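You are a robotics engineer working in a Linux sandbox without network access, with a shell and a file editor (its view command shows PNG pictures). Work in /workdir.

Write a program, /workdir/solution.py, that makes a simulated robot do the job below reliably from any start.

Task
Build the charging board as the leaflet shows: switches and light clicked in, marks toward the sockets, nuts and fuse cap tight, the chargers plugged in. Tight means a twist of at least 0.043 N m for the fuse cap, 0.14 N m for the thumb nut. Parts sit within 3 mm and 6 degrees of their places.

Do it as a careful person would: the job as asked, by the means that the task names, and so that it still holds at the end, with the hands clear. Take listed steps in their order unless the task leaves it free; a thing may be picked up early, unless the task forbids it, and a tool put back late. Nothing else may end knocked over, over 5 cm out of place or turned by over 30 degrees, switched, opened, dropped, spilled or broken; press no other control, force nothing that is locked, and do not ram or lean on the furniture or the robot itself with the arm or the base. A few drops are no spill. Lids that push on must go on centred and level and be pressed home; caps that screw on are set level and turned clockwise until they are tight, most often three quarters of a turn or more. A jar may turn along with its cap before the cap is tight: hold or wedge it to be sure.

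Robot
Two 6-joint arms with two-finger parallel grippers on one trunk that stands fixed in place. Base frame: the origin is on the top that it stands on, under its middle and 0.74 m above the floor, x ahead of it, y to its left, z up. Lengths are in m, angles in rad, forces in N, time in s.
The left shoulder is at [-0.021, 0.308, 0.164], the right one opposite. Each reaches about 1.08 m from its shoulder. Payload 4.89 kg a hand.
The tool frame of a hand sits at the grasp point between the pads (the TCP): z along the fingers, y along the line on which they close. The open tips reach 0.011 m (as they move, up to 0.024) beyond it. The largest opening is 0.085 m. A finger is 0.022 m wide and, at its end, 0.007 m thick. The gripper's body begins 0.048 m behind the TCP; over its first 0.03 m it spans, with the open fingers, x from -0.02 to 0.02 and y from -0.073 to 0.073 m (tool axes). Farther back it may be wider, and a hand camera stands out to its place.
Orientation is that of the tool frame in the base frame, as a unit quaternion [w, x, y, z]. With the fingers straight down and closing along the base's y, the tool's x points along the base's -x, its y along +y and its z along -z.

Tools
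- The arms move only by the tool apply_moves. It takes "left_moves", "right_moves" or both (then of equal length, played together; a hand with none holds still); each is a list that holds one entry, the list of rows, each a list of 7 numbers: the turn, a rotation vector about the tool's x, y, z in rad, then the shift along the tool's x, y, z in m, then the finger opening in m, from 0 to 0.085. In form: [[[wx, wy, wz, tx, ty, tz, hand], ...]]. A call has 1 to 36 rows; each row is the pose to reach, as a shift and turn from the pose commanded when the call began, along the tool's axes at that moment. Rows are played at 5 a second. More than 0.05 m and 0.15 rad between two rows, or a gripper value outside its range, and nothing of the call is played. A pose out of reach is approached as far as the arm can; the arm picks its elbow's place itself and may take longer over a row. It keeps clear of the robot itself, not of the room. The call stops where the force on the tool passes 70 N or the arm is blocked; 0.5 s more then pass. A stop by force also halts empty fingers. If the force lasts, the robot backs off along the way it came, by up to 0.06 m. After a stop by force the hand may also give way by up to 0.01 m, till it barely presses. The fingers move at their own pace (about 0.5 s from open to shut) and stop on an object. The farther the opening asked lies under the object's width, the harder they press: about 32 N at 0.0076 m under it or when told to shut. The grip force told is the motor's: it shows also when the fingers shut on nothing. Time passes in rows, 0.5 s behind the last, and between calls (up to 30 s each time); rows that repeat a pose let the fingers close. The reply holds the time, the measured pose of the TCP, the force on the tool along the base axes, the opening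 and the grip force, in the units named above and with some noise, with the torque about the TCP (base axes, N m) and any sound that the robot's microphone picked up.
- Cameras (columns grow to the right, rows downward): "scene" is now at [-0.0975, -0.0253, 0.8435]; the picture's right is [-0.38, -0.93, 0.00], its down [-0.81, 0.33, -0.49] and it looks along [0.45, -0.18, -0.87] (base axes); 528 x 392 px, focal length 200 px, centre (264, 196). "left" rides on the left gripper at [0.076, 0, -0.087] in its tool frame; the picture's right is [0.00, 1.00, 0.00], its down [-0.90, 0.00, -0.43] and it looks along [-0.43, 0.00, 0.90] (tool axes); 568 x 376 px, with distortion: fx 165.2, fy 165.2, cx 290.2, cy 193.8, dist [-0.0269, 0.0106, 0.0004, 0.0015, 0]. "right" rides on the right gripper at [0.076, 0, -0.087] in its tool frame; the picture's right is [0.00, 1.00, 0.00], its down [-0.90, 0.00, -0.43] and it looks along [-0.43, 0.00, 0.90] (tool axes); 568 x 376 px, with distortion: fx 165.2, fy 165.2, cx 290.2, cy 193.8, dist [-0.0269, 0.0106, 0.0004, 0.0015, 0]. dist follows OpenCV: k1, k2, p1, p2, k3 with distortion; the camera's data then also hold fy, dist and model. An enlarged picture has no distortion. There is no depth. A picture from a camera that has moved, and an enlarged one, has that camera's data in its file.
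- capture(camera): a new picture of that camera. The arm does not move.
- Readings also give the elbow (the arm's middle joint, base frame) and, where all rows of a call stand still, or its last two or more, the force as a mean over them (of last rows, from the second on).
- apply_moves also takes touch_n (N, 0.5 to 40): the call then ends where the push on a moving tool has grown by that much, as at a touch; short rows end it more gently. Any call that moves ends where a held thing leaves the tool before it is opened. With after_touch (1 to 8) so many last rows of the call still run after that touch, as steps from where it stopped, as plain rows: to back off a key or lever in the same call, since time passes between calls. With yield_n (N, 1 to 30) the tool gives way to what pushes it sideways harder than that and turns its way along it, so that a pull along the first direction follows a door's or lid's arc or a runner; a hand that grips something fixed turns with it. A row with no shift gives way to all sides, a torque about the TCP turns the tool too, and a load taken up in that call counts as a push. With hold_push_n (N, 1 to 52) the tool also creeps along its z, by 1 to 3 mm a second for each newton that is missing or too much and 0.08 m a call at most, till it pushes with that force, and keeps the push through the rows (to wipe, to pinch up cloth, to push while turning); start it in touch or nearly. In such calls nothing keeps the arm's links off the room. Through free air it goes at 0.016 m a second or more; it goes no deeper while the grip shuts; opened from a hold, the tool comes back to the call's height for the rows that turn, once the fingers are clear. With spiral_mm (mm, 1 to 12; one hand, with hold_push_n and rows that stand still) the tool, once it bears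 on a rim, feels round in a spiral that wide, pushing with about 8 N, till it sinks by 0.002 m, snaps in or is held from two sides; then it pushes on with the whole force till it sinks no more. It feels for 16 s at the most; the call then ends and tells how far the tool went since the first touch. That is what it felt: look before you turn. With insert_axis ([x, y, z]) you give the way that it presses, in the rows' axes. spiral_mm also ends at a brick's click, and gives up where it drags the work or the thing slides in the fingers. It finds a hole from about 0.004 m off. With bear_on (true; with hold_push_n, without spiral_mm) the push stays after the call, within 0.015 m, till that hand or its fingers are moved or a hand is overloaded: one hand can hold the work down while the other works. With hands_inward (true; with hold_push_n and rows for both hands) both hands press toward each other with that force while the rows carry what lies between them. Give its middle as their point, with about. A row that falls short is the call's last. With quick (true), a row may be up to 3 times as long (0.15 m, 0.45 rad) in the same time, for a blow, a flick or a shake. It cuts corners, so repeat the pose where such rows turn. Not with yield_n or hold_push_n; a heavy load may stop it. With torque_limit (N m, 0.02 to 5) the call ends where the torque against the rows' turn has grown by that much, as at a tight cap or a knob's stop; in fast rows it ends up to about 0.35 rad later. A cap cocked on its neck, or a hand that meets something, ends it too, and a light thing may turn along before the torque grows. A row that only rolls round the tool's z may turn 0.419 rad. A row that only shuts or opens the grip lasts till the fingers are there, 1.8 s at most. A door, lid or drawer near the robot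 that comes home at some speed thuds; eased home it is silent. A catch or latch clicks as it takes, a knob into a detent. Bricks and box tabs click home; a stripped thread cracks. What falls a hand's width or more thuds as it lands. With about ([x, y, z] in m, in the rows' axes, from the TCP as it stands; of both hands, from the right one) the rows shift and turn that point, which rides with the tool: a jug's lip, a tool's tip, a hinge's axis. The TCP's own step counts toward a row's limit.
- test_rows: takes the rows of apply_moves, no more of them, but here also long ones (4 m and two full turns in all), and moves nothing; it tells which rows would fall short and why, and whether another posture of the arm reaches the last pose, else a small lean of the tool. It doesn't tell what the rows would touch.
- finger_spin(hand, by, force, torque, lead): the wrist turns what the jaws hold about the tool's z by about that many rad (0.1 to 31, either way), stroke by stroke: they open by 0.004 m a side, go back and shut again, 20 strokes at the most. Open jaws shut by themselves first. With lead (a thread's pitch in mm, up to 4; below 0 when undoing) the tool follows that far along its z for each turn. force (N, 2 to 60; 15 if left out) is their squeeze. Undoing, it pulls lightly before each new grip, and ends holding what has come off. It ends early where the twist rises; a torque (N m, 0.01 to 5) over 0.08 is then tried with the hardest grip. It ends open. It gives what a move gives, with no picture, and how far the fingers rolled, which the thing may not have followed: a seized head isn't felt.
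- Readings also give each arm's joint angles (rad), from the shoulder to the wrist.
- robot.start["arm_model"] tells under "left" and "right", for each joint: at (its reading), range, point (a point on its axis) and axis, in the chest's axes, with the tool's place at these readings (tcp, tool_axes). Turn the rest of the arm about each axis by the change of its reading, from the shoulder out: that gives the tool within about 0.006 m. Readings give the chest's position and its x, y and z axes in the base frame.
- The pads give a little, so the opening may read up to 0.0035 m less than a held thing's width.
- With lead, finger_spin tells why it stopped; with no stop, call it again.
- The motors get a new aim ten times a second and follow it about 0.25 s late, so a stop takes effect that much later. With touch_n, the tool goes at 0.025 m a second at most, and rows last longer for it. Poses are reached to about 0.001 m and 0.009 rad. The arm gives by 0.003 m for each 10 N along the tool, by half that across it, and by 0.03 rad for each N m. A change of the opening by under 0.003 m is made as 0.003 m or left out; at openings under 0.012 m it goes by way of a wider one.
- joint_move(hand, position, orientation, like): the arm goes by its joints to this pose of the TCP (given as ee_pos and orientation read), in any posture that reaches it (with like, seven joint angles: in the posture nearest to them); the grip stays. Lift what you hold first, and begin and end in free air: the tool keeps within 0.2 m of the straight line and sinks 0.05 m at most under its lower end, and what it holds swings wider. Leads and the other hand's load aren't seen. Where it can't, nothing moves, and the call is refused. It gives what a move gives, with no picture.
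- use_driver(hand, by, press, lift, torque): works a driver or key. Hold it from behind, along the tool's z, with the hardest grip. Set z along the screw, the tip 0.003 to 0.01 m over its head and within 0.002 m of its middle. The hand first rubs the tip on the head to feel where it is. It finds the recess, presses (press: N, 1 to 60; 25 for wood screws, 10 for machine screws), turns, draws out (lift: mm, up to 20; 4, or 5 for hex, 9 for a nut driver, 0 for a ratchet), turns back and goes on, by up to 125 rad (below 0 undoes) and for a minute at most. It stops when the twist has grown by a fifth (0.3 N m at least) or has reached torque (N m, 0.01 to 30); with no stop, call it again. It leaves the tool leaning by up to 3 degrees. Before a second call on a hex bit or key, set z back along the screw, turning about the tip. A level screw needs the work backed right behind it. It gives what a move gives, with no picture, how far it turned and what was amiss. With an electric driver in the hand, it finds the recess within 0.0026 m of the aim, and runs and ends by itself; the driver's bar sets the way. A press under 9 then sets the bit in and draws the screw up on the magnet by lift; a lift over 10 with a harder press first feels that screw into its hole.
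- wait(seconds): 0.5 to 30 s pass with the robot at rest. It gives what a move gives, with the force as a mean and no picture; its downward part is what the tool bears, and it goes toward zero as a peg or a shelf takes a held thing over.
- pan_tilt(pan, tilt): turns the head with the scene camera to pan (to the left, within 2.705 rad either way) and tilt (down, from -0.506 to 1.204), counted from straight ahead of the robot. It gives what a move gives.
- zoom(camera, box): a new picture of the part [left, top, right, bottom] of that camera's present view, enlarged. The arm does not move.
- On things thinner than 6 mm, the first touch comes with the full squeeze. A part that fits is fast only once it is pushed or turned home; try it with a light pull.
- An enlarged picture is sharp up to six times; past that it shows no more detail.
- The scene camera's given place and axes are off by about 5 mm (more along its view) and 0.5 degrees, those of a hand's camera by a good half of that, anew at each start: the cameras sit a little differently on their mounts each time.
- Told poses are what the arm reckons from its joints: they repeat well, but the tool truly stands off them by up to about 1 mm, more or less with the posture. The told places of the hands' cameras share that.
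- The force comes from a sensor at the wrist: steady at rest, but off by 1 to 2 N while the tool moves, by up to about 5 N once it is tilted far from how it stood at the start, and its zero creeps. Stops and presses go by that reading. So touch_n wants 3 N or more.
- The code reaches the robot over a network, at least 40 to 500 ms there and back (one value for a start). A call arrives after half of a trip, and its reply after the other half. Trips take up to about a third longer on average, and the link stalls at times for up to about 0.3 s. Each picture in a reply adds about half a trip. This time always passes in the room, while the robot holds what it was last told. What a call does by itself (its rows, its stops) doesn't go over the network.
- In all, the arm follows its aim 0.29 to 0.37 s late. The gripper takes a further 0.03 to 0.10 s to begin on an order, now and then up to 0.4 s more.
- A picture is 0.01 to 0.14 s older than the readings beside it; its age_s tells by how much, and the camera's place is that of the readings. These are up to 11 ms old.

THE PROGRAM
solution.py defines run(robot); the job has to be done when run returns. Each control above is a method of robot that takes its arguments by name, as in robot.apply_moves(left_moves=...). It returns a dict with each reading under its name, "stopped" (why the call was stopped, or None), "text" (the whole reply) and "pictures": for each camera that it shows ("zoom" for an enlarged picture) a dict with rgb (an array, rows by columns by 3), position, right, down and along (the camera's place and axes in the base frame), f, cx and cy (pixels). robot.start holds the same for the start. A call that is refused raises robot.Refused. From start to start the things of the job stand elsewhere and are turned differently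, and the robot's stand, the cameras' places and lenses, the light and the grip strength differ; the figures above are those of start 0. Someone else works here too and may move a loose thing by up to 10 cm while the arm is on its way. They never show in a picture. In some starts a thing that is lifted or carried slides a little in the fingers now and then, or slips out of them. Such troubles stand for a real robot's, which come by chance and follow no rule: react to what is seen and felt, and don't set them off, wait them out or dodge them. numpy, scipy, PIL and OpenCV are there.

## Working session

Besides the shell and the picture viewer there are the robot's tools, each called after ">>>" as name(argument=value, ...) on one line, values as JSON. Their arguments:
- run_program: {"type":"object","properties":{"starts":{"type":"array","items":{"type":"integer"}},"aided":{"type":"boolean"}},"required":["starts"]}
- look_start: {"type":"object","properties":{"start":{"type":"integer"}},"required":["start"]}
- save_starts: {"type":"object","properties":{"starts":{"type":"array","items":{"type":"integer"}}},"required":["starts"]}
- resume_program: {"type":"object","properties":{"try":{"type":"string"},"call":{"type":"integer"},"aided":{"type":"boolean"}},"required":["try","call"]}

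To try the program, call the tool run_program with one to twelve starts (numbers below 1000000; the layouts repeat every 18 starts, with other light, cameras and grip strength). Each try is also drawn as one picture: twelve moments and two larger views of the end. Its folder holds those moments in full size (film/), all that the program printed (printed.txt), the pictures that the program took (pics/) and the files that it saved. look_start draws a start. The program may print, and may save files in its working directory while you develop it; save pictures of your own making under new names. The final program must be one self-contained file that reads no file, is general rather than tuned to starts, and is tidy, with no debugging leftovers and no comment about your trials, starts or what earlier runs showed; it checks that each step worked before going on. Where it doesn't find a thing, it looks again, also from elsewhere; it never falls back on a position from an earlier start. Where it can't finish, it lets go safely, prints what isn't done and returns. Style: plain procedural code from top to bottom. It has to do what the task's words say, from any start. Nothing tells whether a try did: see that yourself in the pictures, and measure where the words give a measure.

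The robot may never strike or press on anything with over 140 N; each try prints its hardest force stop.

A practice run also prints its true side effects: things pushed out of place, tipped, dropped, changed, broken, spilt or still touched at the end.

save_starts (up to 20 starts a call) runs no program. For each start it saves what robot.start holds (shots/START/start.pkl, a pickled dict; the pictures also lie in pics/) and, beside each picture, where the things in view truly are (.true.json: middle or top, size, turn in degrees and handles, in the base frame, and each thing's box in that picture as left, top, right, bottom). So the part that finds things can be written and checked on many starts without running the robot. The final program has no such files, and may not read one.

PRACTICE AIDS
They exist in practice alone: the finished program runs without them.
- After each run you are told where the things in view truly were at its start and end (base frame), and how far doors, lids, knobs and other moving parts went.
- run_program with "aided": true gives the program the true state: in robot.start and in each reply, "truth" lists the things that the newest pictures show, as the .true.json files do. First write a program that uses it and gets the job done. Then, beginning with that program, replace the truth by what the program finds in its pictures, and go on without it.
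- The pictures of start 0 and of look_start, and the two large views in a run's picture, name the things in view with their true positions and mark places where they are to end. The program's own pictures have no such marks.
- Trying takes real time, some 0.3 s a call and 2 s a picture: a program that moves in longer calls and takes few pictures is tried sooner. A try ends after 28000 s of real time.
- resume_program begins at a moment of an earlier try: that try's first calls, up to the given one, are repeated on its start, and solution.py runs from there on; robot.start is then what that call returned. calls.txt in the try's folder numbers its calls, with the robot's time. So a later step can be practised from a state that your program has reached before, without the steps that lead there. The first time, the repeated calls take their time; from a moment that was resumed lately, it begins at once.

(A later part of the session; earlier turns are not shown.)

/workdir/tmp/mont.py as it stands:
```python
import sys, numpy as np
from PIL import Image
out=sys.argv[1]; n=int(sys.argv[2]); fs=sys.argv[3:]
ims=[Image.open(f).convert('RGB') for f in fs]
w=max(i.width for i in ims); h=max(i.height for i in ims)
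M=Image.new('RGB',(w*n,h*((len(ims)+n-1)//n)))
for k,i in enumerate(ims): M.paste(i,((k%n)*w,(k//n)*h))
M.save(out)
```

```bash
cd /workdir && ls runs/028_start66/*.jpg | sed -n '1,400p' | grep -E "/0(39|40|41|42)" ; ls runs/028_start67/ | grep -E "^026[5-9]"; for r in 72 75; do grep -n -E "INJECTED|trouble|FAILED" runs/028_start$r/log.txt | cut -c1-160; done; awk '/STEP 11 /,/STEP 12 /' runs/028_start75/log.txt | grep -v -E "test_rows|zoom|capture" | cut -c1-230
```

```text
runs/028_start66/0396_wide.jpg
runs/028_start66/0399_inspect.jpg
runs/028_start66/0413_survey.jpg
runs/028_start66/0416_inspect.jpg
runs/028_start66/0419_inspect.jpg
runs/028_start66/0422_inspect.jpg
runs/028_start66/0425_inspect.jpg
runs/028_start66/0429_took.jpg
0267_sight.jpg
0267_sight.pkl
0269_sight.jpg
0269_sight.pkl
118:    INJECTED MOVE base true [ 363.39 -342.91    0.  ] rot [  0.     0.   -44.96] by 0.02075954341548181 -0.06167695390318049
135:    INJECTED DROP socket [-0.1197  0.0589  0.0926]
138:    PRINT   trouble: injected drop
159:    PRINT   trouble: the right arm did not arrive: stopped in row 5 (right hand): the held thing left the tool; the commanded pose is now the measured one
287:    INJECTED DROP main switch [-0.1271 -0.0455  0.0934]
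290:    PRINT   trouble: injected drop
601:    INJECTED DROP pilot light [-0.1742  0.0329  0.0949]
604:    PRINT   trouble: injected drop
678:    INJECTED DROP cover [0.0076 0.0369 0.0936]
681:    PRINT   trouble: injected drop
731:    INJECTED DROP thumb nut [-0.078   0.0073  0.0842]
734:    PRINT   trouble: injected drop
774:    INJECTED MOVE base true [ 362.37 -342.92    0.  ] rot [  0.     0.   -45.04] by -0.021540635461724807 0.037648840496164696
806:    INJECTED MOVE stand true [ 521.88 -504.46   -0.  ] rot [ 0.    0.   50.52] by -0.08638814017436403 -0.0220810045216091
817:    PRINT   trouble: the fuse is not where it was seen
875:    INJECTED DROP fuse cap [-0.0459  0.0814  0.088 ]
878:    PRINT   trouble: injected drop
892:    PRINT   trouble: no grip is free on the fuse cap
943:    PRINT   trouble: no grip is free on the fuse cap
1136:    INJECTED DROP black charger [0.0388 0.0378 0.106 ]
1139:    PRINT   trouble: injected drop
1261:    INJECTED DROP black charger [0.1351 0.0309 0.1059]
1264:    PRINT   trouble: injected drop
1291:    PRINT   trouble: the resting place is taken
1394:    INJECTED DROP white charger [0.1619 0.0432 0.1059]
1397:    PRINT   trouble: injected drop
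64:    INJECTED DROP socket [-0.164   0.0484  0.093 ]
67:    PRINT   trouble: injected drop
102:    INJECTED MOVE base true [ 371.86 -352.23    0.  ] rot [  0.     0.   -42.69] by 0.04951297750109531 -0.05429790447978441
146:    PRINT   trouble: the views of the board do not agree
162:    PRINT   trouble: the views of the board do not agree
238:    INJECTED DROP socket [0.0321 0.0661 0.0913]
241:    PRINT   trouble: injected drop
461:    INJECTED DROP small switch [-0.0184 -0.0081  0.0935]
464:    PRINT   trouble: injected drop
673:    INJECTED DROP cover [0.0099 0.0855 0.0879]
676:    PRINT   trouble: injected drop
707:    INJECTED MOVE base true [ 370.95 -352.45    0.  ] rot [  0.     0.   -42.91] by -0.06356545441975488 -0.030027437996452154
730:    PRINT   trouble: the resting place is taken
756:    PRINT   trouble: the resting place is taken
834:    INJECTED MOVE stand true [ 558.5  -485.53    0.  ] rot [ 0.    0.   38.07] by 0.03016125345672144 -0.059058909925472136
845:    PRINT   trouble: the fuse is not where it was seen
911:    INJECTED MOVE rack true [ 643.27 -535.81    0.  ] rot [ 0.    0.   44.97] by 0.06718168693869153 0.002738406840888841
1019:    INJECTED DROP black charger [0.0429 0.0359 0.1059]
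1022:    PRINT   trouble: injected drop
    STEP 11 ('thumb nut', (-159, 4, 44))
    CHECKPOINT 11 call 482
    PRINT thumb nut at (-159, 4) mm
    plan thumb nut [ 0.6332 -0.4492  0.0085] 1.1s ('right', [0.42, -0.32, 0.0], 'tilt 0', 'up then 1', 'w 22 o 38 cost -25.1')
[484] t=841.5 real=1135 apply_moves {'right_moves': 8} p=[ 0.6336 -0.4486  0.0965] F=[0.1, 1.0, -0.2] M=[-0.17, 0.01, -0.02] o=0.0448 g=0.1  
    inspect thumb nut True at [ 0.6345 -0.4506  0.0085] up [0. 0. 1.] moved [ 1.45 -1.25  0.  ] rot [ 0.    0.   -3.24] sup 0.94
    plan thumb nut [ 0.6345 -0.4506  0.0085] 1.1s ('right', [0.42, -0.32, 0.0], 'tilt 0', 'up then 1', 'w 22 o 38 cost -25.8')
[487] t=847.4 real=1141 apply_moves {'right_moves': 7, 'touch_n': 5.0} p=[ 0.6349 -0.4495  0.0278] F=[0.4, 0.6, 0.2] M=[-0.12, 0.05, -0.02] o=0.0376 g=0.0  
[488] t=848.6 real=1142 apply_moves {'right_moves': 1} p=[ 0.6349 -0.4495  0.0277] F=[0.1, 0.4, 0.2] M=[-0.08, 0.0, -0.02] o=0.0216 g=41.4  
    took thumb nut in hand [-0.    0.49  0.47] rot [-0.01 -0.01 -0.  ] sup 0.88 TRUE d=[ 1.4 -1.5  0.4] z=[0.0, 0.017] tilt=0
[491] t=852.4 real=1147 apply_moves {'right_moves': 13} p=[ 0.4201 -0.321   0.1079] F=[0.3, 0.6, -0.2] M=[-0.11, 0.05, -0.02] o=0.0216 g=41.5  
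    sight thumb nut in hand [ 0.09  0.1  -0.  ] rot [-0. -0. -0.] sup 0.87 
[493] t=855.2 real=1152 apply_moves {'right_moves': 7, 'touch_n': 3.0} p=[ 0.4205 -0.3201  0.075 ] F=[0.3, 0.5, 0.5] M=[-0.12, 0.0, -0.01] o=0.0216 g=41.9 STOP stopped in row 4 (right hand): the force on the tool changed by as muc
    off [ 0.59  0.67 47.3 ] rot [-0.04 -0.37  0.24]
[494] t=856.5 real=1155 apply_moves {'right_moves': 5, 'touch_n': 3.0} p=[ 0.4198 -0.3206  0.075 ] F=[0.1, 0.6, 0.4] M=[-0.11, -0.03, 0.0] o=0.0212 g=42.1 STOP stopped in row 2 (right hand): the force on the tool changed by as muc
    off [-0.16 -0.01 47.3 ] rot [0.08 0.24 0.24]
    PRINT   trouble: the resting place is taken
[496] t=859.4 real=1160 apply_moves {'right_moves': 10} p=[ 0.6333 -0.4522  0.1075] F=[0.1, 0.7, -0.2] M=[-0.14, 0.01, -0.02] o=0.0212 g=41.9  
[497] t=863.9 real=1166 apply_moves {'right_moves': 7, 'touch_n': 3.0} p=[ 0.6348 -0.4501  0.0269] F=[-0.1, 1.0, 0.3] M=[-0.16, -0.03, -0.03] o=0.0212 g=42.2 STOP stopped in row 7 (right hand): the force on the tool changed by as 
    off [248.38 -37.4   -0.8 ] rot [  0.03  -0.12 -16.03]
[498] t=865.1 real=1167 apply_moves {'right_moves': 1} p=[ 0.6348 -0.4501  0.0269] F=[-0.1, 0.9, 0.1] M=[-0.16, -0.02, -0.03] o=0.034 g=0.0  
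[499] t=866.5 real=1168 apply_moves {'right_moves': 3} p=[ 0.6345 -0.4503  0.0716] F=[0.3, 0.7, -0.6] M=[-0.14, 0.05, -0.03] o=0.034 g=0.1  
    plan thumb nut [ 0.6887 -0.3773  0.0085] 1.1s ('right', [0.38, -0.28, 0.0], 'tilt 0', 'up then 1', 'w 22 o 38 cost -25.6')
[501] t=869.9 real=1172 apply_moves {'right_moves': 7} p=[ 0.6894 -0.3774  0.097 ] F=[-0.1, 0.6, -0.5] M=[-0.15, -0.01, -0.02] o=0.0448 g=0.1  
    inspect thumb nut True at [ 0.6907 -0.3786  0.0085] up [0. 0. 1.] moved [ 2.22 -1.07  0.  ] rot [ 0.  0. -5.] sup 0.96
    plan thumb nut [ 0.6907 -0.3786  0.0085] 1.1s ('right', [0.38, -0.28, 0.0], 'tilt 0', 'up then 1', 'w 22 o 38 cost -25.6')
[504] t=875.8 real=1178 apply_moves {'right_moves': 7, 'touch_n': 5.0} p=[ 0.691  -0.3783  0.0279] F=[-0.2, 0.5, 0.4] M=[-0.12, -0.04, 0.0] o=0.038 g=0.0  
[505] t=876.9 real=1179 apply_moves {'right_moves': 1} p=[ 0.691  -0.3782  0.0278] F=[-0.1, 0.5, 0.3] M=[-0.12, -0.04, -0.01] o=0.022 g=41.5  
    took thumb nut in hand [0.19 0.5  0.58] rot [0.01 0.07 0.  ] sup 0.91 TRUE d=[ 0.9 -0.9  0.3] z=[0.0, 0.017] tilt=0
[508] t=881.1 real=1185 apply_moves {'right_moves': 15} p=[ 0.3798 -0.2803  0.1076] F=[-0.1, 0.6, -0.3] M=[-0.11, -0.01, -0.02] o=0.022 g=41.8  
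    sight thumb nut in hand [0.03 0.1  0.  ] rot [ 0.    0.01 -0.  ] sup 0.84 
[510] t=884.0 real=1189 apply_moves {'right_moves': 7, 'touch_n': 3.0} p=[ 0.3805 -0.2807  0.0753] F=[0.3, 0.9, 1.1] M=[-0.13, -0.01, 0.0] o=0.022 g=41.9 STOP stopped in row 4 (right hand): the force on the tool changed by as much
    off [ 0.51 -0.03 47.48] rot [-0.35  0.02 -0.1 ]
[511] t=885.2 real=1193 apply_moves {'right_moves': 5, 'touch_n': 3.0} p=[ 0.38   -0.2804  0.0751] F=[0.0, 1.5, 0.6] M=[-0.21, -0.03, -0.04] o=0.022 g=41.8 STOP stopped in row 2 (right hand): the force on the tool changed by as mu
    off [-0.07  0.34 47.28] rot [ 0.24  0.02 -0.1 ]
    PRINT   trouble: the resting place is taken
[513] t=888.5 real=1196 apply_moves {'right_moves': 12} p=[ 0.6909 -0.3774  0.107 ] F=[-0.5, 0.7, -0.5] M=[-0.15, -0.08, -0.03] o=0.022 g=41.6  
[514] t=893.0 real=1200 apply_moves {'right_moves': 7, 'touch_n': 3.0} p=[ 0.6912 -0.3784  0.0274] F=[-0.1, 0.7, 0.0] M=[-0.13, -0.04, 0.0] o=0.022 g=41.8 STOP stopped in row 7 (right hand): the force on the tool changed by as muc
    off [325.07  28.82  -0.42] rot [ -0.02   0.2  -19.44]
[515] t=894.2 real=1201 apply_moves {'right_moves': 1} p=[ 0.6912 -0.3784  0.0274] F=[-0.5, 0.8, 0.0] M=[-0.14, -0.09, -0.01] o=0.0344 g=0.1  
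[516] t=895.5 real=1202 apply_moves {'right_moves': 3} p=[ 0.691  -0.3782  0.0728] F=[-0.2, 0.8, -0.5] M=[-0.14, -0.03, -0.05] o=0.0344 g=0.1  
[517] t=896.7 real=1203 pan_tilt {'pan': -0.4666251339463805, 'tilt': 1.2}   
[519] t=899.0 real=1204 apply_moves {'left_moves': 7} p=[0.1906 0.1685 0.5003] F=[0.0, 0.3, 0.4] M=[-0.05, -0.01, 0.02] o=0.0496 g=0.1  
[521] t=908.2 real=1210 apply_moves {'right_moves': 36} p=[-0.3048 -0.8638  0.3212] F=[-0.2, 0.5, -0.4] M=[-0.11, -0.06, -0.04] o=0.0344 g=0.0  
[522] t=910.8 real=1212 apply_moves {'right_moves': 5} p=[-0.4137 -0.7289  0.3493] F=[0.2, 0.4, -0.5] M=[-0.08, 0.02, -0.02] o=0.0344 g=0.0  
    survey missing {}
    plan thumb nut [ 0.6351 -0.4496  0.0077] 0.1s ('right', 'FINAL', 'tilt 0', 'up then 1', 'w 22 o 38 cost 8.2')
[531] t=927.3 real=1234 apply_moves {'right_moves': 35} p=[ 0.6361 -0.4498  0.1076] F=[0.3, 0.5, -0.3] M=[-0.11, 0.01, -0.03] o=0.0456 g=0.1  
    inspect thumb nut True at [ 0.635  -0.4504  0.0077] up [0. 0. 1.] moved [ 0.39 -0.71 -0.  ] rot [-0.01 -0.   -2.64] sup 0.93
    plan thumb nut [ 0.635  -0.4504  0.0077] 0.0s ('right', 'FINAL', 'tilt 0', 'up then 1', 'w 22 o 38 cost 4.0')
[534] t=932.4 real=1239 apply_moves {'right_moves': 7, 'touch_n': 5.0} p=[ 0.6352 -0.4512  0.034 ] F=[0.0, 0.2, -0.2] M=[-0.06, -0.02, -0.02] o=0.0384 g=0.0  
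[535] t=933.5 real=1240 apply_moves {'right_moves': 1} p=[ 0.6352 -0.4512  0.0341] F=[0.1, 0.2, -0.1] M=[-0.08, -0.02, -0.01] o=0.022 g=41.5  
    took thumb nut in hand [0.31 0.64 0.16] rot [ 0.   -0.05  0.  ] sup 0.96 TRUE d=[ 1.  -1.3  1.5] z=[0.0, 0.017] tilt=0
[538] t=938.3 real=1247 apply_moves {'right_moves': 18} p=[ 0.2581 -0.2421  0.1074] F=[0.2, 0.2, -1.0] M=[-0.05, 0.03, -0.01] o=0.022 g=41.8  
    sight thumb nut in hand [-0.05  0.14 -0.  ] rot [ 0.01 -0.03 -0.  ] sup 0.98 carrier moved [-1.02 -0.19  0.  ] rot [0.   0.   0.18] sup 0.83
[540] t=940.5 real=1250 apply_moves {'right_moves': 3, 'touch_n': 5.0} p=[ 0.2576 -0.2409  0.0924] F=[-0.2, 0.7, -0.3] M=[-0.13, -0.06, -0.01] o=0.022 g=41.2  
    sight thumb nut in hand [-0.01 -0.03 -0.  ] rot [ 0.   -0.03 -0.  ] sup 0.96 carrier moved [ 0.08 -0.51  0.  ] rot [ 0.    0.   -0.15] sup 0.96
[542] t=942.5 real=1255 apply_moves {'right_moves': 3, 'touch_n': 4.0} p=[ 0.2569 -0.2417  0.0836] F=[-0.4, 1.0, 0.7] M=[-0.14, 0.0, 0.01] o=0.022 g=41.7 STOP stopped in row 2 (right hand): the force on the tool changed by as much
    off [-0.5  -0.26  4.71] rot [-0.22  0.04  0.07]
[543] t=945.3 real=1262 apply_moves {'right_moves': 10, 'hold_push_n': np.float64(4.0), 'insert_axis': [-0.0025731585771452737, 0.0036568042250184193, 0.9999900032689313]} p=[ 0.257  -0.2417  0.0836] F=[-0.9, 0.6, 3.2] M=[-0.16, 0
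    off [-0.4  -0.29  4.71] rot [-0.22  0.04  0.07]
[544] t=946.5 real=1264 apply_moves {'right_moves': 1} p=[ 0.2569 -0.2419  0.0828] F=[0.1, 0.6, -0.2] M=[-0.12, 0.0, 0.01] o=0.0268 g=0.0  
[545] t=947.8 real=1265 apply_moves {'right_moves': 3} p=[ 0.2568 -0.2418  0.1271] F=[-0.2, 0.4, -0.7] M=[-0.09, -0.03, -0.01] o=0.0268 g=0.0  
[546] t=949.1 real=1266 apply_moves {'right_moves': 3} p=[ 0.2566 -0.2417  0.1379] F=[0.4, 0.9, -0.3] M=[-0.15, 0.06, -0.02] o=0.0608 g=0.0  
    proud thumb nut 4.6 sup 0.34 TRUE d=[ 0.4 -1.1  6.5] z=[0.05, 0.067] tilt=0
    STEP 12 ('thumb nut', (159, -4, 44))
```

```bash
cd /workdir && awk '/STEP 14 /,/STEP 15 /' runs/028_start72/log.txt | grep -v -E "test_rows|zoom|capture|apply_moves" | cut -c1-230;  awk '/STEP 17 /,/STEP 18 /' runs/028_start72/log.txt | grep -v -E "test_rows|zoom|capture" | cut -c1-200; awk '/STEP 1 /,/STEP 2 /' runs/028_start75/log.txt | grep -v -E "test_rows|zoom|capture|apply_moves" | cut -c1-230
```

```text
    STEP 14 ('fuse cap', (-115, 33, 45))
    CHECKPOINT 14 call 571
    PRINT fuse cap at (-115, 33) mm
    plan fuse cap [ 0.6451 -0.3932  0.0095] 0.1s ('right', 'FINAL', 'tilt 0', 'up then 1', 'w 24 o 40 cost 5.0')
    inspect fuse cap True at [ 0.6454 -0.3944  0.0095] up [0. 0. 1.] moved [ 0.38 -1.15 -0.  ] rot [ 0.    0.   -5.79] sup 0.99
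    plan fuse cap [ 0.6454 -0.3944  0.0095] 0.1s ('right', 'FINAL', 'tilt 0', 'up then 1', 'w 24 o 40 cost 4.1')
    took fuse cap in hand [ 0.48 -0.11  0.26] rot [-0.   -0.01 -0.  ] sup 0.97 TRUE d=[ 1.8 -0.1  0.3] z=[0.0, 0.019] tilt=0
    INJECTED DROP fuse cap [-0.0459  0.0814  0.088 ]
    PRINT   trouble: injected drop
    found []
    plan fuse cap [ 0.394  -0.2565  0.0095] 2.7s ('right', [0.42, -0.2, 0.012], 'tilt 60', 'up then 0', 'w 24 o 40 cost 2.8')
    inspect fuse cap True at [ 0.3932 -0.2573  0.0095] up [0. 0. 1.] moved [-0.73 -0.9   0.  ] rot [0.  0.  6.2] sup 0.65
    plan fuse cap [ 0.3932 -0.2573  0.0095] 0.8s None
    PRINT   trouble: no grip is free on the fuse cap
[592] t=1127.5 real=1450 pan_tilt {'pan': -0.3478065158501282, 'tilt': 1.2}   
    survey missing {}
    plan fuse cap [ 0.3932 -0.2573  0.0095] 0.8s None
    inspect fuse cap True at [ 0.396  -0.2564  0.0095] up [0. 0. 1.] moved [2.78 0.98 0.  ] rot [ 0.    0.   -8.64] sup 0.68
    plan fuse cap [ 0.396  -0.2564  0.0095] 0.7s ('left', [0.38, -0.2, 0.0], 'tilt 0', 'up then 1', 'w 24 o 40 cost 1.9')
    inspect fuse cap True at [ 0.396  -0.256   0.0095] up [0. 0. 1.] moved [-0.06  0.4   0.  ] rot [0.   0.   4.93] sup 0.66
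    plan fuse cap [ 0.396  -0.256   0.0095] 3.3s ('left', [0.38, -0.12, 0.012], 'tilt 45', 'up then 0', 'w 24 o 40 cost 3.6')
    inspect fuse cap True at [ 0.3961 -0.2559  0.0095] up [0. 0. 1.] moved [ 0.08  0.12 -0.  ] rot [ 0.    0.   -2.64] sup 0.92
    plan fuse cap [ 0.3961 -0.2559  0.0095] 0.8s ('left', [0.38, -0.2, 0.0], 'tilt 0', 'up then 1', 'w 24 o 40 cost 2.1')
    inspect fuse cap True at [ 0.3957 -0.2562  0.0095] up [0. 0. 1.] moved [-0.35 -0.35 -0.  ] rot [0.   0.   4.17] sup 0.84
    plan fuse cap [ 0.3957 -0.2562  0.0095] 3.1s ('left', [0.38, -0.12, 0.012], 'tilt 45', 'up then 0', 'w 24 o 40 cost 4.6')
    inspect fuse cap True at [ 0.3958 -0.2562  0.0095] up [0. 0. 1.] moved [ 0.06  0.01 -0.  ] rot [0.   0.   4.21] sup 0.89
    plan fuse cap [ 0.3958 -0.2562  0.0095] 1.4s ('left', [0.38, -0.16, 0.012], 'tilt 60', 'up then 0', 'w 24 o 33 cost 9.0')
    inspect fuse cap True at [ 0.3954 -0.2563  0.0095] up [0. 0. 1.] moved [-0.33 -0.08  0.  ] rot [ 0.    0.   10.22] sup 0.81
    plan fuse cap [ 0.3954 -0.2563  0.0095] 0.7s ('left', [0.42, -0.24, 0.0], 'tilt 0', 'up then 1', 'w 24 o 40 cost 2.4')
    inspect fuse cap True at [ 0.3955 -0.2567  0.0095] up [0. 0. 1.] moved [-0.   -0.44  0.  ] rot [ 0.    0.   -1.94] sup 1.00
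    plan fuse cap [ 0.3955 -0.2567  0.0095] 2.3s ('left', [0.46, -0.12, 0.012], 'tilt 38', 'up then 0', 'w 24 o 40 cost 6.5')
    PRINT   trouble: no grip is free on the fuse cap
    plan fuse cap [ 0.3955 -0.2567  0.0095] 2.3s ('left', [0.46, -0.12, 0.012], 'tilt 38', 'up then 0', 'w 24 o 40 cost 6.5')
    inspect fuse cap True at [ 0.3964 -0.2559  0.0095] up [0. 0. 1.] moved [ 0.97  0.68 -0.  ] rot [  0.   0. -11.] sup 0.92
    plan fuse cap [ 0.3964 -0.2559  0.0095] 2.6s ('left', [0.42, -0.12, 0.012], 'tilt 45', 'up then 0', 'w 24 o 40 cost 4.2')
    inspect fuse cap True at [ 0.396  -0.256   0.0095] up [0. 0. 1.] moved [-0.39 -0.08  0.  ] rot [  0.     0.   -13.03] sup 0.86
    plan fuse cap [ 0.396  -0.256   0.0095] 0.7s ('left', [0.42, -0.24, 0.0], 'tilt 0', 'up then 1', 'w 24 o 40 cost -0.0')
    inspect fuse cap True at [ 0.3958 -0.2565  0.0095] up [0. 0. 1.] moved [-0.03 -0.56  0.  ] rot [0.   0.   8.73] sup 0.72
    plan fuse cap [ 0.3958 -0.2565  0.0095] 3.1s ('left', [0.38, -0.12, 0.012], 'tilt 45', 'up then 0', 'w 24 o 40 cost 3.5')
    inspect fuse cap True at [ 0.3959 -0.2559  0.0095] up [0. 0. 1.] moved [0.07 0.57 0.  ] rot [0.   0.   2.29] sup 0.86
    plan fuse cap [ 0.3959 -0.2559  0.0095] 3.1s ('left', [0.38, -0.12, 0.012], 'tilt 45', 'up then 0', 'w 24 o 40 cost 3.3')
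    took fuse cap in hand [ 0.61 -0.04 -0.8 ] rot [ 0.01  0.   -0.01] sup 0.91 TRUE d=[-0.9 -1.7  1. ] z=[0.0, 0.019] tilt=0
    sight fuse cap in hand [ 0.07  0.17 -0.  ] rot [-0.01 -0.01  0.02] sup 0.90 
    off [-1.55  0.81 -0.32] rot [ 0.12  0.34 -0.03]
    plan fuse cap [ 0.3712 -0.1236  0.012 ] 0.9s ('left', [0.38, -0.2, 0.0], 'tilt 45', 'up then 1', 'w 24 o 40 cost 2.5')
    inspect fuse cap True at [ 0.3723 -0.1239  0.012 ] up [-1.  0.  0.] moved [-0.    0.69 -0.87] rot [0.3 0.  0. ] sup 0.98
    plan fuse cap [ 0.3723 -0.1239  0.012 ] 0.9s ('left', [0.38, -0.2, 0.0], 'tilt 45', 'up then 1', 'w 24 o 40 cost 2.6')
    took fuse cap in hand [0.38 0.3  0.14] rot [ 0.   -0.03 -0.  ] sup 0.71 TRUE d=[-0.6  0.5  1.2] z=[-0.001, 0.026] tilt=90
    sight fuse cap in hand [-0.28 -0.   -0.  ] rot [-0.   -0.02  0.  ] sup 0.94 
    off [-1.6  -1.14  0.23] rot [-0.05  0.31  0.14]
    plan fuse cap [ 0.38   -0.2     0.0095] 0.1s ('left', 'FINAL', 'tilt 0', 'up then 1', 'w 24 o 40 cost 7.6')
    inspect fuse cap True at [ 0.3805 -0.2003  0.0095] up [0. 0. 1.] moved [ 0.08 -0.57 -0.  ] rot [ 0.    0.   -1.44] sup 1.00
    plan fuse cap [ 0.3805 -0.2003  0.0095] 0.1s ('left', 'FINAL', 'tilt 0', 'up then 1', 'w 24 o 40 cost 6.8')
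    took fuse cap in hand [-0.44  0.14 -0.66] rot [-0.01 -0.02 -0.  ] sup 0.91 TRUE d=[-0.7 -0.3  0.8] z=[0.0, 0.019] tilt=0
    sight fuse cap in hand [-0.08  0.04  0.  ] rot [-0.01 -0.02 -0.  ] sup 0.87 carrier moved [-0.56 -0.05  0.  ] rot [ 0.    0.   -0.01] sup 0.80
    sight fuse cap in hand [0.12 0.   0.  ] rot [-0.01 -0.02 -0.  ] sup 0.99 carrier moved [-0.31 -0.05  0.  ] rot [0.   0.   0.01] sup 0.74
    off [0.46 0.6  3.92] rot [0.58 0.08 0.  ]
    off [0.46 0.6  3.92] rot [0.58 0.08 0.  ]
[677] t=1370.2 real=1735 finger_spin {'hand': 'left', 'by': 12.0, 'force': 20.0, 'torque': 0.07, 'lead': 2.0} p=[ 0.3063 -0.2388  0.0759] F=[-0.3, 0.7, 0.3] M=[-0.09, -0.02, 0.01] o=0.0356 g=0.1  fingers rolled: 12.008 | strokes: 
[678] t=1382.2 real=1755 finger_spin {'hand': 'left', 'by': 12.0, 'force': 20.0, 'torque': 0.07, 'lead': 2.0} p=[ 0.3064 -0.2386  0.0759] F=[-0.1, 0.7, 0.2] M=[-0.09, 0.02, -0.02] o=0.0356 g=0.0 STOP the twist at the wrist rose to
    proud fuse cap -0.7 sup 0.90 TRUE d=[-0.3  0.7  0.5] z=[0.045, 0.064] tilt=0
    STEP 15 ('white charger', (-60, 33, 48))
    STEP 17 ('black charger', (60, 33, 48))
    CHECKPOINT 17 call 816
    PRINT black charger at (60, 33) mm
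    plan black charger [ 0.3224 -0.6532  0.0206] 0.8s ('right', [0.575, -0.611, 0.03], 'tilt 45', 'up then 1', 'w 44 o 60 cost 4.0')
[818] t=1709.8 real=2136 apply_moves {'right_moves': 11} p=[ 0.3189 -0.6725  0.0959] F=[0.5, 0.7, 0.0] M=[-0.04, 0.11, 0.06] o=0.0601 g=0.1  
    inspect black charger True at [ 0.3225 -0.6527  0.0206] up [ 1. -0.  0.] moved [ 0.    0.   -0.51] rot [0.02 0.   0.  ] sup 0.96
    plan black charger [ 0.3225 -0.6527  0.0206] 0.8s ('right', [0.575, -0.611, 0.03], 'tilt 45', 'up then 1', 'w 44 o 60 cost 1.9')
[821] t=1716.5 real=2141 apply_moves {'right_moves': 7, 'touch_n': 5.0} p=[ 0.3198 -0.6729  0.0278] F=[0.3, 0.3, 0.3] M=[-0.04, 0.1, 0.05] o=0.0601 g=0.0  
[822] t=1718.5 real=2142 apply_moves {'right_moves': 1} p=[ 0.3197 -0.6728  0.028 ] F=[-0.1, 0.2, 0.0] M=[0.0, 0.05, 0.03] o=0.0439 g=36.7  
    took black charger in hand [-0.34  0.17  0.16] rot [ 0.   -0.04 -0.03] sup 0.83 
[825] t=1724.9 real=2148 apply_moves {'right_moves': 23} p=[ 0.5678 -0.6076  0.1272] F=[1.0, -0.1, -0.9] M=[0.0, 0.07, -0.02] o=0.0439 g=36.1  
    sight black charger in hand [ 0.02 -0.1  -0.01] rot [-0.03 -0.03  0.02] sup 0.83 carrier moved [-0.32 -0.76  0.  ] rot [0. 0. 0.] sup 0.90
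[827] t=1729.8 real=2152 apply_moves {'right_moves': 6, 'touch_n': 3.0} p=[ 0.5679 -0.6081  0.0555] F=[1.8, 0.2, 0.7] M=[-0.06, 0.15, -0.09] o=0.0439 g=36.9 STOP stopped in row 6 (right hand): the for
    off [ 0.55 -0.37 -0.96] rot [ 0.1   0.27 -0.06]
[828] t=1731.1 real=2153 apply_moves {'right_moves': 1} p=[ 0.5679 -0.6081  0.0554] F=[1.7, 0.3, 0.0] M=[-0.01, 0.17, -0.08] o=0.056 g=0.0  
[829] t=1732.6 real=2154 apply_moves {'right_moves': 3} p=[ 0.5675 -0.6081  0.1002] F=[1.0, 0.3, -0.7] M=[-0.05, 0.04, -0.07] o=0.056 g=0.1  
    plan black charger [ 0.5748 -0.6113  0.0359] 0.1s ('right', 'FINAL', 'tilt 0', 'up then 1', 'w 44 o 60 cost 9.6')
[831] t=1735.6 real=2156 apply_moves {'right_moves': 8} p=[ 0.5751 -0.6114  0.0939] F=[1.1, 1.0, 0.3] M=[-0.14, 0.14, 0.01] o=0.0601 g=0.0  
    inspect black charger True at [ 0.5732 -0.6105  0.0359] up [0. 0. 1.] moved [ 1.79 -0.2  -0.  ] rot [0.   0.   0.12] sup 0.98
    plan black charger [ 0.5732 -0.6105  0.0359] 0.1s ('right', 'FINAL', 'tilt 0', 'up then 1', 'w 44 o 60 cost 8.9')
[834] t=1740.4 real=2160 apply_moves {'right_moves': 5, 'touch_n': 5.0} p=[ 0.5732 -0.6103  0.065 ] F=[0.6, 0.3, -0.3] M=[-0.03, 0.06, 0.02] o=0.0601 g=0.0  
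[835] t=1742.3 real=2161 apply_moves {'right_moves': 1} p=[ 0.5733 -0.6104  0.0652] F=[0.7, 0.1, -0.3] M=[0.0, 0.1, 0.02] o=0.0439 g=36.9  
    took black charger in hand [0.13 0.07 1.11] rot [ 0.01  0.01 -0.07] sup 0.97 
[838] t=1748.4 real=2166 apply_moves {'right_moves': 21} p=[ 0.4796 -0.417   0.1334] F=[0.7, 0.4, -0.8] M=[-0.05, 0.09, 0.01] o=0.0439 g=36.6  
    INJECTED DROP black charger [0.1351 0.0309 0.1059]
[839] t=1749.7 real=2168 apply_moves {'right_moves': 1} p=[ 0.4797 -0.4171  0.1334] F=[0.9, 0.4, -0.3] M=[-0.05, 0.11, 0.0] o=0.064 g=0.1  
[840] t=1751.2 real=2169 apply_moves {'right_moves': 1} p=[ 0.4797 -0.4171  0.1333] F=[1.0, 0.3, 0.0] M=[-0.03, 0.12, 0.01] o=0.0 g=28.2  
    PRINT   trouble: injected drop
[841] t=1752.7 real=2169 apply_moves {'right_moves': 1} p=[ 0.4797 -0.4171  0.1333] F=[0.9, 0.4, -0.3] M=[-0.05, 0.11, 0.01] o=0.056 g=0.1  
[842] t=1754.2 real=2170 apply_moves {'right_moves': 3} p=[ 0.4797 -0.4169  0.1786] F=[0.4, 0.6, -0.7] M=[-0.09, 0.02, 0.01] o=0.056 g=0.0  
[844] t=1755.9 real=2171 apply_moves {'right_moves': 2} p=[ 0.4795 -0.4181  0.1599] F=[0.5, 0.6, -0.2] M=[-0.08, 0.03, 0.03] o=0.0848 g=0.1  
    found []
    plan black charger [ 0.4469 -0.3972  0.0732] 0.8s ('right', [0.601, -0.58, 0.03], 'tilt 19', 'up then 1', 'w 42 o 58 cost 6.0')
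[848] t=1772.0 real=2191 apply_moves {'right_moves': 14} p=[ 0.4323 -0.3963  0.116 ] F=[1.4, -0.1, -0.1] M=[0.0, 0.16, 0.0] o=0.058 g=0.0  
    inspect black charger True at [ 0.4497 -0.3987  0.073 ] up [0.2 0.9 0.3] moved [ 1.67  0.02 -2.75] rot [-1.32  0.48  1.94] sup 0.97
    plan black charger [ 0.4497 -0.3987  0.073 ] 0.7s ('right', [0.615, -0.566, 0.03], 'tilt 19', 'up then 1', 'w 42 o 58 cost 4.7')
[851] t=1777.7 real=2197 apply_moves {'right_moves': 4, 'touch_n': 5.0} p=[ 0.4349 -0.3968  0.085 ] F=[0.6, 0.1, -0.1] M=[-0.01, 0.06, 0.0] o=0.058 g=0.0  
[852] t=1779.6 real=2201 apply_moves {'right_moves': 1} p=[ 0.4348 -0.3972  0.0852] F=[0.5, 0.5, 2.6] M=[-0.03, 0.05, -0.02] o=0.042 g=36.7  
    took black charger in hand [ 0.48 -0.27 -0.03] rot [-0.02 -0.11  0.04] sup 0.97 
[855] t=1784.7 real=2209 apply_moves {'right_moves': 16} p=[ 0.6227 -0.5693  0.1227] F=[0.1, 0.0, -0.9] M=[0.02, 0.07, 0.02] o=0.042 g=36.9  
    sight black charger in hand [ 0.06 -0.01 -0.  ] rot [-0.    0.    0.01] sup 0.63 carrier moved [0.41 0.56 0.  ] rot [0.   0.   0.02] sup 0.98
[857] t=1788.6 real=2213 apply_moves {'right_moves': 6, 'touch_n': 3.0} p=[ 0.6239 -0.568   0.0756] F=[-0.2, -0.1, 0.9] M=[0.06, 0.04, 0.01] o=0.042 g=37.2 STOP stopped in row 5 (right hand): the forc
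    off [-0.88  0.75 21.88] rot [-0.06 -0.1  -0.16]
[858] t=1790.1 real=2214 apply_moves {'right_moves': 4, 'touch_n': 3.0} p=[ 0.6232 -0.569   0.0757] F=[0.1, 0.0, 1.0] M=[0.01, -0.03, -0.02] o=0.042 g=36.6 STOP stopped in row 2 (right hand): the forc
    off [ 0.27  0.49 21.97] rot [-0.05  0.13  0.25]
    PRINT   trouble: the resting place is taken
[860] t=1794.7 real=2218 apply_moves {'right_moves': 17} p=[ 0.4336 -0.3973  0.116 ] F=[1.0, 0.5, -0.5] M=[-0.07, 0.11, -0.03] o=0.042 g=36.3  
[861] t=1797.2 real=2221 apply_moves {'right_moves': 4, 'touch_n': 3.0} p=[ 0.4348 -0.3973  0.0894] F=[0.5, 0.4, 1.0] M=[0.01, 0.08, -0.01] o=0.042 g=36.9 STOP stopped in row 4 (right hand): the force
    off [ -93.86 -210.85   44.99] rot [75.18  7.55 33.92]
[862] t=1798.6 real=2223 apply_moves {'right_moves': 1} p=[ 0.4348 -0.3974  0.0893] F=[0.9, 0.2, 0.2] M=[-0.01, 0.1, -0.02] o=0.0536 g=0.1  
[863] t=1800.1 real=2224 apply_moves {'right_moves': 3} p=[ 0.4345 -0.3974  0.1338] F=[0.8, 0.6, -0.5] M=[-0.09, 0.06, -0.04] o=0.0536 g=0.1  
[864] t=1801.4 real=2225 pan_tilt {'pan': -0.3478065158501282, 'tilt': 1.2}   
[866] t=1804.7 real=2227 apply_moves {'left_moves': 9} p=[0.3143 0.0838 0.4992] F=[0.2, 0.9, 0.0] M=[-0.11, 0.04, 0.01] o=0.0556 g=0.0  
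[868] t=1812.4 real=2231 apply_moves {'right_moves': 32} p=[-0.4134 -0.7307  0.3493] F=[0.7, 0.2, -0.4] M=[-0.01, 0.07, 0.01] o=0.0536 g=0.0  
    survey missing {}
    plan black charger [ 0.4498 -0.3988  0.0766] 0.7s ('right', [0.615, -0.566, 0.03], 'tilt 19', 'up then 1', 'w 42 o 58 cost 9.1')
[877] t=1831.5 real=2252 apply_moves {'right_moves': 30} p=[ 0.4354 -0.4005  0.1501] F=[1.0, 0.5, -0.1] M=[-0.05, 0.1, -0.04] o=0.0576 g=0.1  
    inspect black charger True at [ 0.4516 -0.3988  0.0731] up [0.2 0.9 0.3] moved [-1.01 -2.75 -2.67] rot [ 0.81  3.98 -1.19] sup 0.99
    plan black charger [ 0.4516 -0.3988  0.0731] 0.7s ('right', [0.601, -0.58, 0.03], 'tilt 18', 'up then 1', 'w 42 o 58 cost 4.4')
[880] t=1838.3 real=2259 apply_moves {'right_moves': 6, 'touch_n': 5.0} p=[ 0.4362 -0.3992  0.0862] F=[1.0, 0.3, -0.1] M=[-0.04, 0.12, -0.02] o=0.0576 g=0.1  
[881] t=1840.2 real=2262 apply_moves {'right_moves': 1} p=[ 0.4361 -0.3992  0.0858] F=[1.0, 0.8, -0.2] M=[-0.09, 0.13, -0.04] o=0.042 g=36.2  
    took black charger in hand [ 0.27 -0.16  0.21] rot [ 0.03 -0.59 -0.09] sup 0.96 TRUE d=[ 2.5  0.  -0.9] z=[0.039, 0.105] tilt=74
[884] t=1845.2 real=2272 apply_moves {'right_moves': 16} p=[ 0.6094 -0.5827  0.1245] F=[0.5, -0.1, -0.7] M=[0.02, 0.08, 0.04] o=0.042 g=36.8  
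    sight black charger in hand [ 0.07  0.01 -0.02] rot [-0.01  0.04  0.  ] sup 0.90 carrier moved [0.   0.08 0.  ] rot [ 0.    0.   -0.03] sup 0.98
[886] t=1850.1 real=2277 apply_moves {'right_moves': 6, 'touch_n': 3.0} p=[ 0.6091 -0.5835  0.0563] F=[0.1, -0.9, 1.0] M=[0.05, -0.02, -0.08] o=0.042 g=36.6 STOP stopped in row 6 (right hand): the for
    off [0.63 0.74 2.26] rot [ 0.18 -0.37 -0.09]
[887] t=1851.5 real=2278 apply_moves {'right_moves': 1} p=[ 0.6091 -0.5835  0.0563] F=[0.0, -0.8, 0.4] M=[0.05, -0.02, -0.09] o=0.054 g=0.0  
[888] t=1853.0 real=2278 apply_moves {'right_moves': 3} p=[ 0.6092 -0.5835  0.1011] F=[-0.2, -0.4, -0.4] M=[0.07, 0.06, -0.06] o=0.054 g=0.0  
    plan black charger [ 0.6006 -0.5796  0.0359] 0.1s ('right', 'FINAL', 'tilt 0', 'up then 1', 'w 44 o 60 cost 7.7')
[890] t=1857.9 real=2281 apply_moves {'right_moves': 17} p=[ 0.5998 -0.5794  0.0947] F=[1.2, 0.4, 0.3] M=[-0.03, 0.15, 0.01] o=0.0601 g=0.0  
    inspect black charger True at [ 0.6008 -0.5802  0.0359] up [0. 0. 1.] moved [ 0.43  0.36 -0.  ] rot [0.   0.   0.05] sup 0.98
    plan black charger [ 0.6008 -0.5802  0.0359] 0.1s ('right', 'FINAL', 'tilt 0', 'up then 1', 'w 44 o 60 cost 6.1')
[893] t=1862.6 real=2286 apply_moves {'right_moves': 5, 'touch_n': 5.0} p=[ 0.6017 -0.5799  0.064 ] F=[1.0, 0.7, -0.2] M=[-0.09, 0.1, 0.02] o=0.0601 g=0.1  
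[894] t=1864.6 real=2287 apply_moves {'right_moves': 1} p=[ 0.6019 -0.5799  0.0642] F=[0.9, 0.3, 2.7] M=[0.0, 0.18, 0.02] o=0.0439 g=36.4  
    took black charger in hand [ 0.68 -0.25  0.1 ] rot [ 0.    0.07 -0.01] sup 0.97 TRUE d=[ 0.9  0.1 -0. ] z=[0.007, 0.064] tilt=0
[897] t=1869.6 real=2292 apply_moves {'right_moves': 16} p=[ 0.4323 -0.362   0.1319] F=[1.3, -0.1, -1.0] M=[0.02, 0.15, 0.01] o=0.0439 g=37.1  
    sight black charger in hand [-0.02  0.06 -0.01] rot [-0.02  0.06  0.  ] sup 0.85 carrier moved [-1.54 -1.16  0.  ] rot [ 0.    0.   -0.14] sup 0.77
[900] t=1878.7 real=2306 apply_moves {'right_moves': 4, 'touch_n': 5.0} p=[ 0.4301 -0.3618  0.1074] F=[1.2, 0.4, -0.6] M=[-0.05, 0.14, 0.0] o=0.0439 g=37.1  
    sight black charger in hand [ 0.05 -0.02 -0.02] rot [-0.01  0.08 -0.04] sup 0.84 carrier moved [-0.46  0.6   0.  ] rot [ 0.    0.   -0.36] sup 0.59
[903] t=1886.7 real=2325 apply_moves {'right_moves': 4, 'touch_n': 4.0} p=[ 0.4299 -0.3619  0.0943] F=[0.7, 0.5, -3.3] M=[-0.01, 0.09, 0.01] o=0.0439 g=37.1 STOP stopped in row 3 (right hand): the for
    off [-0.61  0.46 12.15] rot [-0.13  0.02  0.08]
[904] t=1889.6 real=2333 apply_moves {'right_moves': 10, 'hold_push_n': np.float64(30.0), 'insert_axis': [0.0033868502292867643, 0.0029172869231614607, 0.9999900092913593]} p=[ 0.4303 -0.3619  0.0816]
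    off [-0.26  0.92 -0.55] rot [ 0.17 -0.1   0.04]
[905] t=1891.8 real=2337 apply_moves {'right_moves': 1} p=[ 0.4302 -0.3618  0.0818] F=[0.3, 0.0, -0.2] M=[0.01, 0.02, 0.03] o=0.0488 g=0.1  
[906] t=1893.3 real=2338 apply_moves {'right_moves': 3} p=[ 0.4298 -0.3624  0.1162] F=[1.2, 0.4, -0.1] M=[-0.03, 0.14, 0.01] o=0.0488 g=0.1  
[907] t=1894.8 real=2339 apply_moves {'right_moves': 3} p=[ 0.4297 -0.362   0.1257] F=[0.7, 0.4, -0.8] M=[-0.03, 0.06, 0.01] o=0.0601 g=0.2  
    proud black charger 0.9 sup 0.96 TRUE d=[1.7 0.5 0.1] z=[0.025, 0.082] tilt=0
    STEP 18 ('white charger', (120, 33, 48))
    STEP 1 ('socket', (0, 33, 18))
    CHECKPOINT 1 call 73
    PRINT socket at (0, 33) mm
    plan socket [ 0.1577 -0.3439  0.015 ] 0.8s ('left', [0.22, -0.12, 0.0], 'tilt 29', 'up then 1', 'w 50 o 66 cost 6.2')
    plan socket [ 0.1577 -0.3439  0.015 ] 0.7s ('left', [0.22, -0.12, 0.0], 'tilt 46', 'up then 1', 'w 50 o 66 cost 8.0')
    inspect socket True at [ 0.1579 -0.3452  0.015 ] up [0. 0. 1.] moved [1.23 0.36 0.  ] rot [0.   0.   0.01] sup 0.93
    plan socket [ 0.1579 -0.3452  0.015 ] 0.7s ('left', [0.22, -0.12, 0.0], 'tilt 46', 'up then 1', 'w 50 o 66 cost 6.2')
    took socket in hand [-1.26  0.29  1.28] rot [ 0.03 -0.04 -0.09] sup 0.50 TRUE d=[-1.1  0.2 -0.2] z=[0.0, 0.03] tilt=0
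    sight socket in hand [-18.81   0.09  -2.01] rot [ 0.02 13.9  -0.06] sup 0.23 
    off [-0.04 -1.42 26.59] rot [-0.27  0.17  0.15]
    off [ 0.48  0.59 25.72] rot [0.36 0.15 0.09]
    plan socket [ 0.22  -0.12   0.015] 0.1s ('right', 'FINAL', 'tilt 0', 'up then 1', 'w 44 o 60 cost 18.8')
    PRINT   trouble: the views of the board do not agree
    plan socket [0.2358 0.0656 0.015 ] 0.1s ('right', 'FINAL', 'tilt 0', 'up then 1', 'w 44 o 60 cost 11.7')
    PRINT   trouble: the views of the board do not agree
[119] t=195.1 real=352 pan_tilt {'pan': -0.47876749436893473, 'tilt': 1.2}   
    survey missing {}
    plan socket [ 0.2132 -0.1172  0.025 ] 0.9s ('left', [0.22, -0.12, 0.0], 'tilt 30', 'up then 1', 'w 50 o 66 cost 8.0')
    inspect socket True at [ 0.2127 -0.1173  0.025 ] up [-0.  1.  0.] moved [0.39 0.   0.36] rot [ 0.   -0.27 -0.  ] sup 0.98
    plan socket [ 0.2127 -0.1173  0.025 ] 0.9s ('left', [0.22, -0.12, 0.0], 'tilt 30', 'up then 1', 'w 50 o 66 cost 3.2')
    took socket in hand [ 0.32  0.21 -0.16] rot [-0.06 -0.13  0.09] sup 0.96 TRUE d=[ 0.1 -1.   0.5] z=[0.0, 0.05] tilt=90
    sight socket in hand [-0.08  0.03  0.01] rot [-0.05  0.04  0.02] sup 0.96 
    off [ 0.31 -0.86  0.27] rot [ 0.28 -0.34  0.06]
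    plan socket [ 0.22  -0.12   0.015] 0.1s ('left', 'FINAL', 'tilt 0', 'up then 1', 'w 44 o 60 cost 11.9')
    inspect socket True at [ 0.2194 -0.1199  0.015 ] up [0. 0. 1.] moved [ 0.09 -0.58 -0.  ] rot [0.   0.   0.05] sup 0.93
    plan socket [ 0.2194 -0.1199  0.015 ] 0.1s ('left', 'FINAL', 'tilt 0', 'up then 1', 'w 44 o 60 cost 10.4')
    took socket in hand [ 0.53  0.3  -0.58] rot [ 0.01 -0.02  0.01] sup 1.00 TRUE d=[-1.  -0.1  0.1] z=[0.0, 0.03] tilt=0
    sight socket in hand [-0.06  0.03  0.  ] rot [-0.    0.04  0.  ] sup 0.96 carrier moved [0.03 0.18 0.  ] rot [ 0.  0. -0.] sup 0.99
    sight socket in hand [-0.03 -0.05 -0.  ] rot [0.01 0.06 0.01] sup 0.94 carrier moved [-0.22 -0.3   0.  ] rot [ 0.    0.   -0.01] sup 1.00
    off [-0.06 -0.51  0.01] rot [ 0.06 -0.13  0.14]
    off [ 0.21 -0.62 -0.08] rot [ 0.02 -0.03  0.14]
    proud socket 0.4 sup 0.85 TRUE d=[-0.9 -1.3 -0. ] z=[0.018, 0.048] tilt=0
    STEP 2 ('socket', (60, 33, 18))
```

```bash
cd /workdir && awk '/STEP 1 /,/STEP 2 /' runs/028_start75/log.txt | grep -v -E "test_rows|capture" | cut -c1-250 | head -32; ls runs/028_start75/*.jpg | grep -E "/00(8|9)"; python tmp/mont.py tmp/m.jpg 2 runs/028_start66/0419_inspect.jpg runs/028_start66/0396_wide.jpg runs/028_start67/0267_sight.jpg $(ls runs/028_start75/008*.jpg runs/028_start75/009*.jpg | head -3)
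```

```text
    STEP 1 ('socket', (0, 33, 18))
    CHECKPOINT 1 call 73
    PRINT socket at (0, 33) mm
    plan socket [ 0.1577 -0.3439  0.015 ] 0.8s ('left', [0.22, -0.12, 0.0], 'tilt 29', 'up then 1', 'w 50 o 66 cost 6.2')
    plan socket [ 0.1577 -0.3439  0.015 ] 0.7s ('left', [0.22, -0.12, 0.0], 'tilt 46', 'up then 1', 'w 50 o 66 cost 8.0')
[76] t=131.3 real=258 apply_moves {'left_moves': 19} p=[ 0.1815 -0.3478  0.1045] F=[0.4, -0.2, -0.4] M=[0.05, 0.02, 0.0] o=0.0656 g=0.0  
[77] t=131.3 real=260 zoom {'camera': 'left', 'box': [200, 172, 378, 290]}   
    inspect socket True at [ 0.1579 -0.3452  0.015 ] up [0. 0. 1.] moved [1.23 0.36 0.  ] rot [0.   0.   0.01] sup 0.93
    plan socket [ 0.1579 -0.3452  0.015 ] 0.7s ('left', [0.22, -0.12, 0.0], 'tilt 46', 'up then 1', 'w 50 o 66 cost 6.2')
[79] t=137.7 real=268 apply_moves {'left_moves': 7, 'touch_n': 5.0} p=[ 0.1808 -0.3496  0.0261] F=[-0.2, -0.2, -0.4] M=[0.03, -0.04, 0.03] o=0.0656 g=0.1  
[80] t=139.4 real=271 apply_moves {'left_moves': 1} p=[ 0.1813 -0.3496  0.0278] F=[0.5, -0.8, 3.9] M=[0.12, 0.03, -0.02] o=0.05 g=42.0  
[81] t=139.4 real=272 zoom {'camera': 'left', 'box': [204, 157, 375, 270]}   
    took socket in hand [-1.26  0.29  1.28] rot [ 0.03 -0.04 -0.09] sup 0.50 TRUE d=[-1.1  0.2 -0.2] z=[0.0, 0.03] tilt=0
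[83] t=141.2 real=276 apply_moves {'right_moves': 2} p=[-0.4137 -0.7303  0.3501] F=[0.0, 0.1, 0.0] M=[-0.03, 0.01, -0.02] o=0.0852 g=0.1  
[85] t=145.7 real=285 apply_moves {'left_moves': 18} p=[ 0.2417 -0.1291  0.1055] F=[-0.1, -0.9, -1.0] M=[0.09, -0.06, -0.03] o=0.0504 g=42.3  
[86] t=145.7 real=287 zoom {'camera': 'left', 'box': [195, 157, 384, 283]}   
    sight socket in hand [-18.81   0.09  -2.01] rot [ 0.02 13.9  -0.06] sup 0.23 
[87] t=149.9 real=292 apply_moves {'left_moves': 8, 'touch_n': 3.0} p=[ 0.2253 -0.1226  0.0623] F=[-0.1, -0.5, -1.0] M=[0.07, -0.01, -0.01] o=0.0504 g=41.7 STOP stopped in row 6 (left hand): the force on the tool changed by as much as was asked; the 
    off [-0.04 -1.42 26.59] rot [-0.27  0.17  0.15]
[88] t=151.2 real=295 apply_moves {'left_moves': 4, 'touch_n': 3.0} p=[ 0.2266 -0.1237  0.0615] F=[0.0, -0.3, -0.1] M=[0.01, -0.06, 0.02] o=0.05 g=41.9 STOP stopped in row 2 (left hand): the force on the tool changed by as much as was asked; the comm
    off [ 0.48  0.59 25.72] rot [0.36 0.15 0.09]
[89] t=152.3 real=296 apply_moves {'left_moves': 1} p=[ 0.2266 -0.1236  0.0615] F=[0.2, -0.3, -0.4] M=[0.05, -0.01, 0.02] o=0.062 g=0.1  
[90] t=153.7 real=297 apply_moves {'left_moves': 3} p=[ 0.2264 -0.1231  0.1068] F=[0.4, -0.2, -0.6] M=[0.03, 0.04, 0.01] o=0.062 g=0.0  
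    plan socket [ 0.22  -0.12   0.015] 0.1s ('right', 'FINAL', 'tilt 0', 'up then 1', 'w 44 o 60 cost 18.8')
[92] t=156.4 real=301 apply_moves {'left_moves': 8} p=[ 0.3482 -0.0685  0.3498] F=[-0.4, -0.3, 0.3] M=[0.06, -0.02, 0.02] o=0.062 g=0.0  
[94] t=163.3 real=306 apply_moves {'right_moves': 30} p=[ 0.3317 -0.3244  0.1794] F=[-0.7, 0.0, -0.5] M=[-0.03, -0.1, 0.01] o=0.0852 g=0.2  
[95] t=163.3 real=308 zoom {'camera': 'right', 'box': [17, 0, 377, 238]}   
[97] t=167.3 real=311 apply_moves {'right_moves': 14} p=[ 0.441  -0.489   0.1646] F=[0.2, 0.7, 0.4] M=[-0.11, 0.08, -0.01] o=0.0852 g=0.0  
[98] t=167.3 real=312 zoom {'camera': 'right', 'box': [212, 0, 568, 236]}   
[100] t=171.4 real=317 apply_moves {'right_moves': 15} p=[ 0.4211 -0.4759  0.1634] F=[0.4, -0.5, -0.2] M=[0.07, -0.01, -0.01] o=0.0852 g=0.0  
[101] t=171.4 real=318 zoom {'camera': 'right', 'box': [95, 41, 486, 299]}   
[103] t=175.4 real=322 apply_moves {'right_moves': 14} p=[ 0.3333 -0.3957  0.1638] F=[-0.1, -0.9, -0.2] M=[0.13, -0.07, -0.03] o=0.0852 g=0.0  
runs/028_start75/0081_took.jpg
runs/028_start75/0086_sight.jpgls: cannot access 'runs/028_start75/009*.jpg': No such file or directory
```

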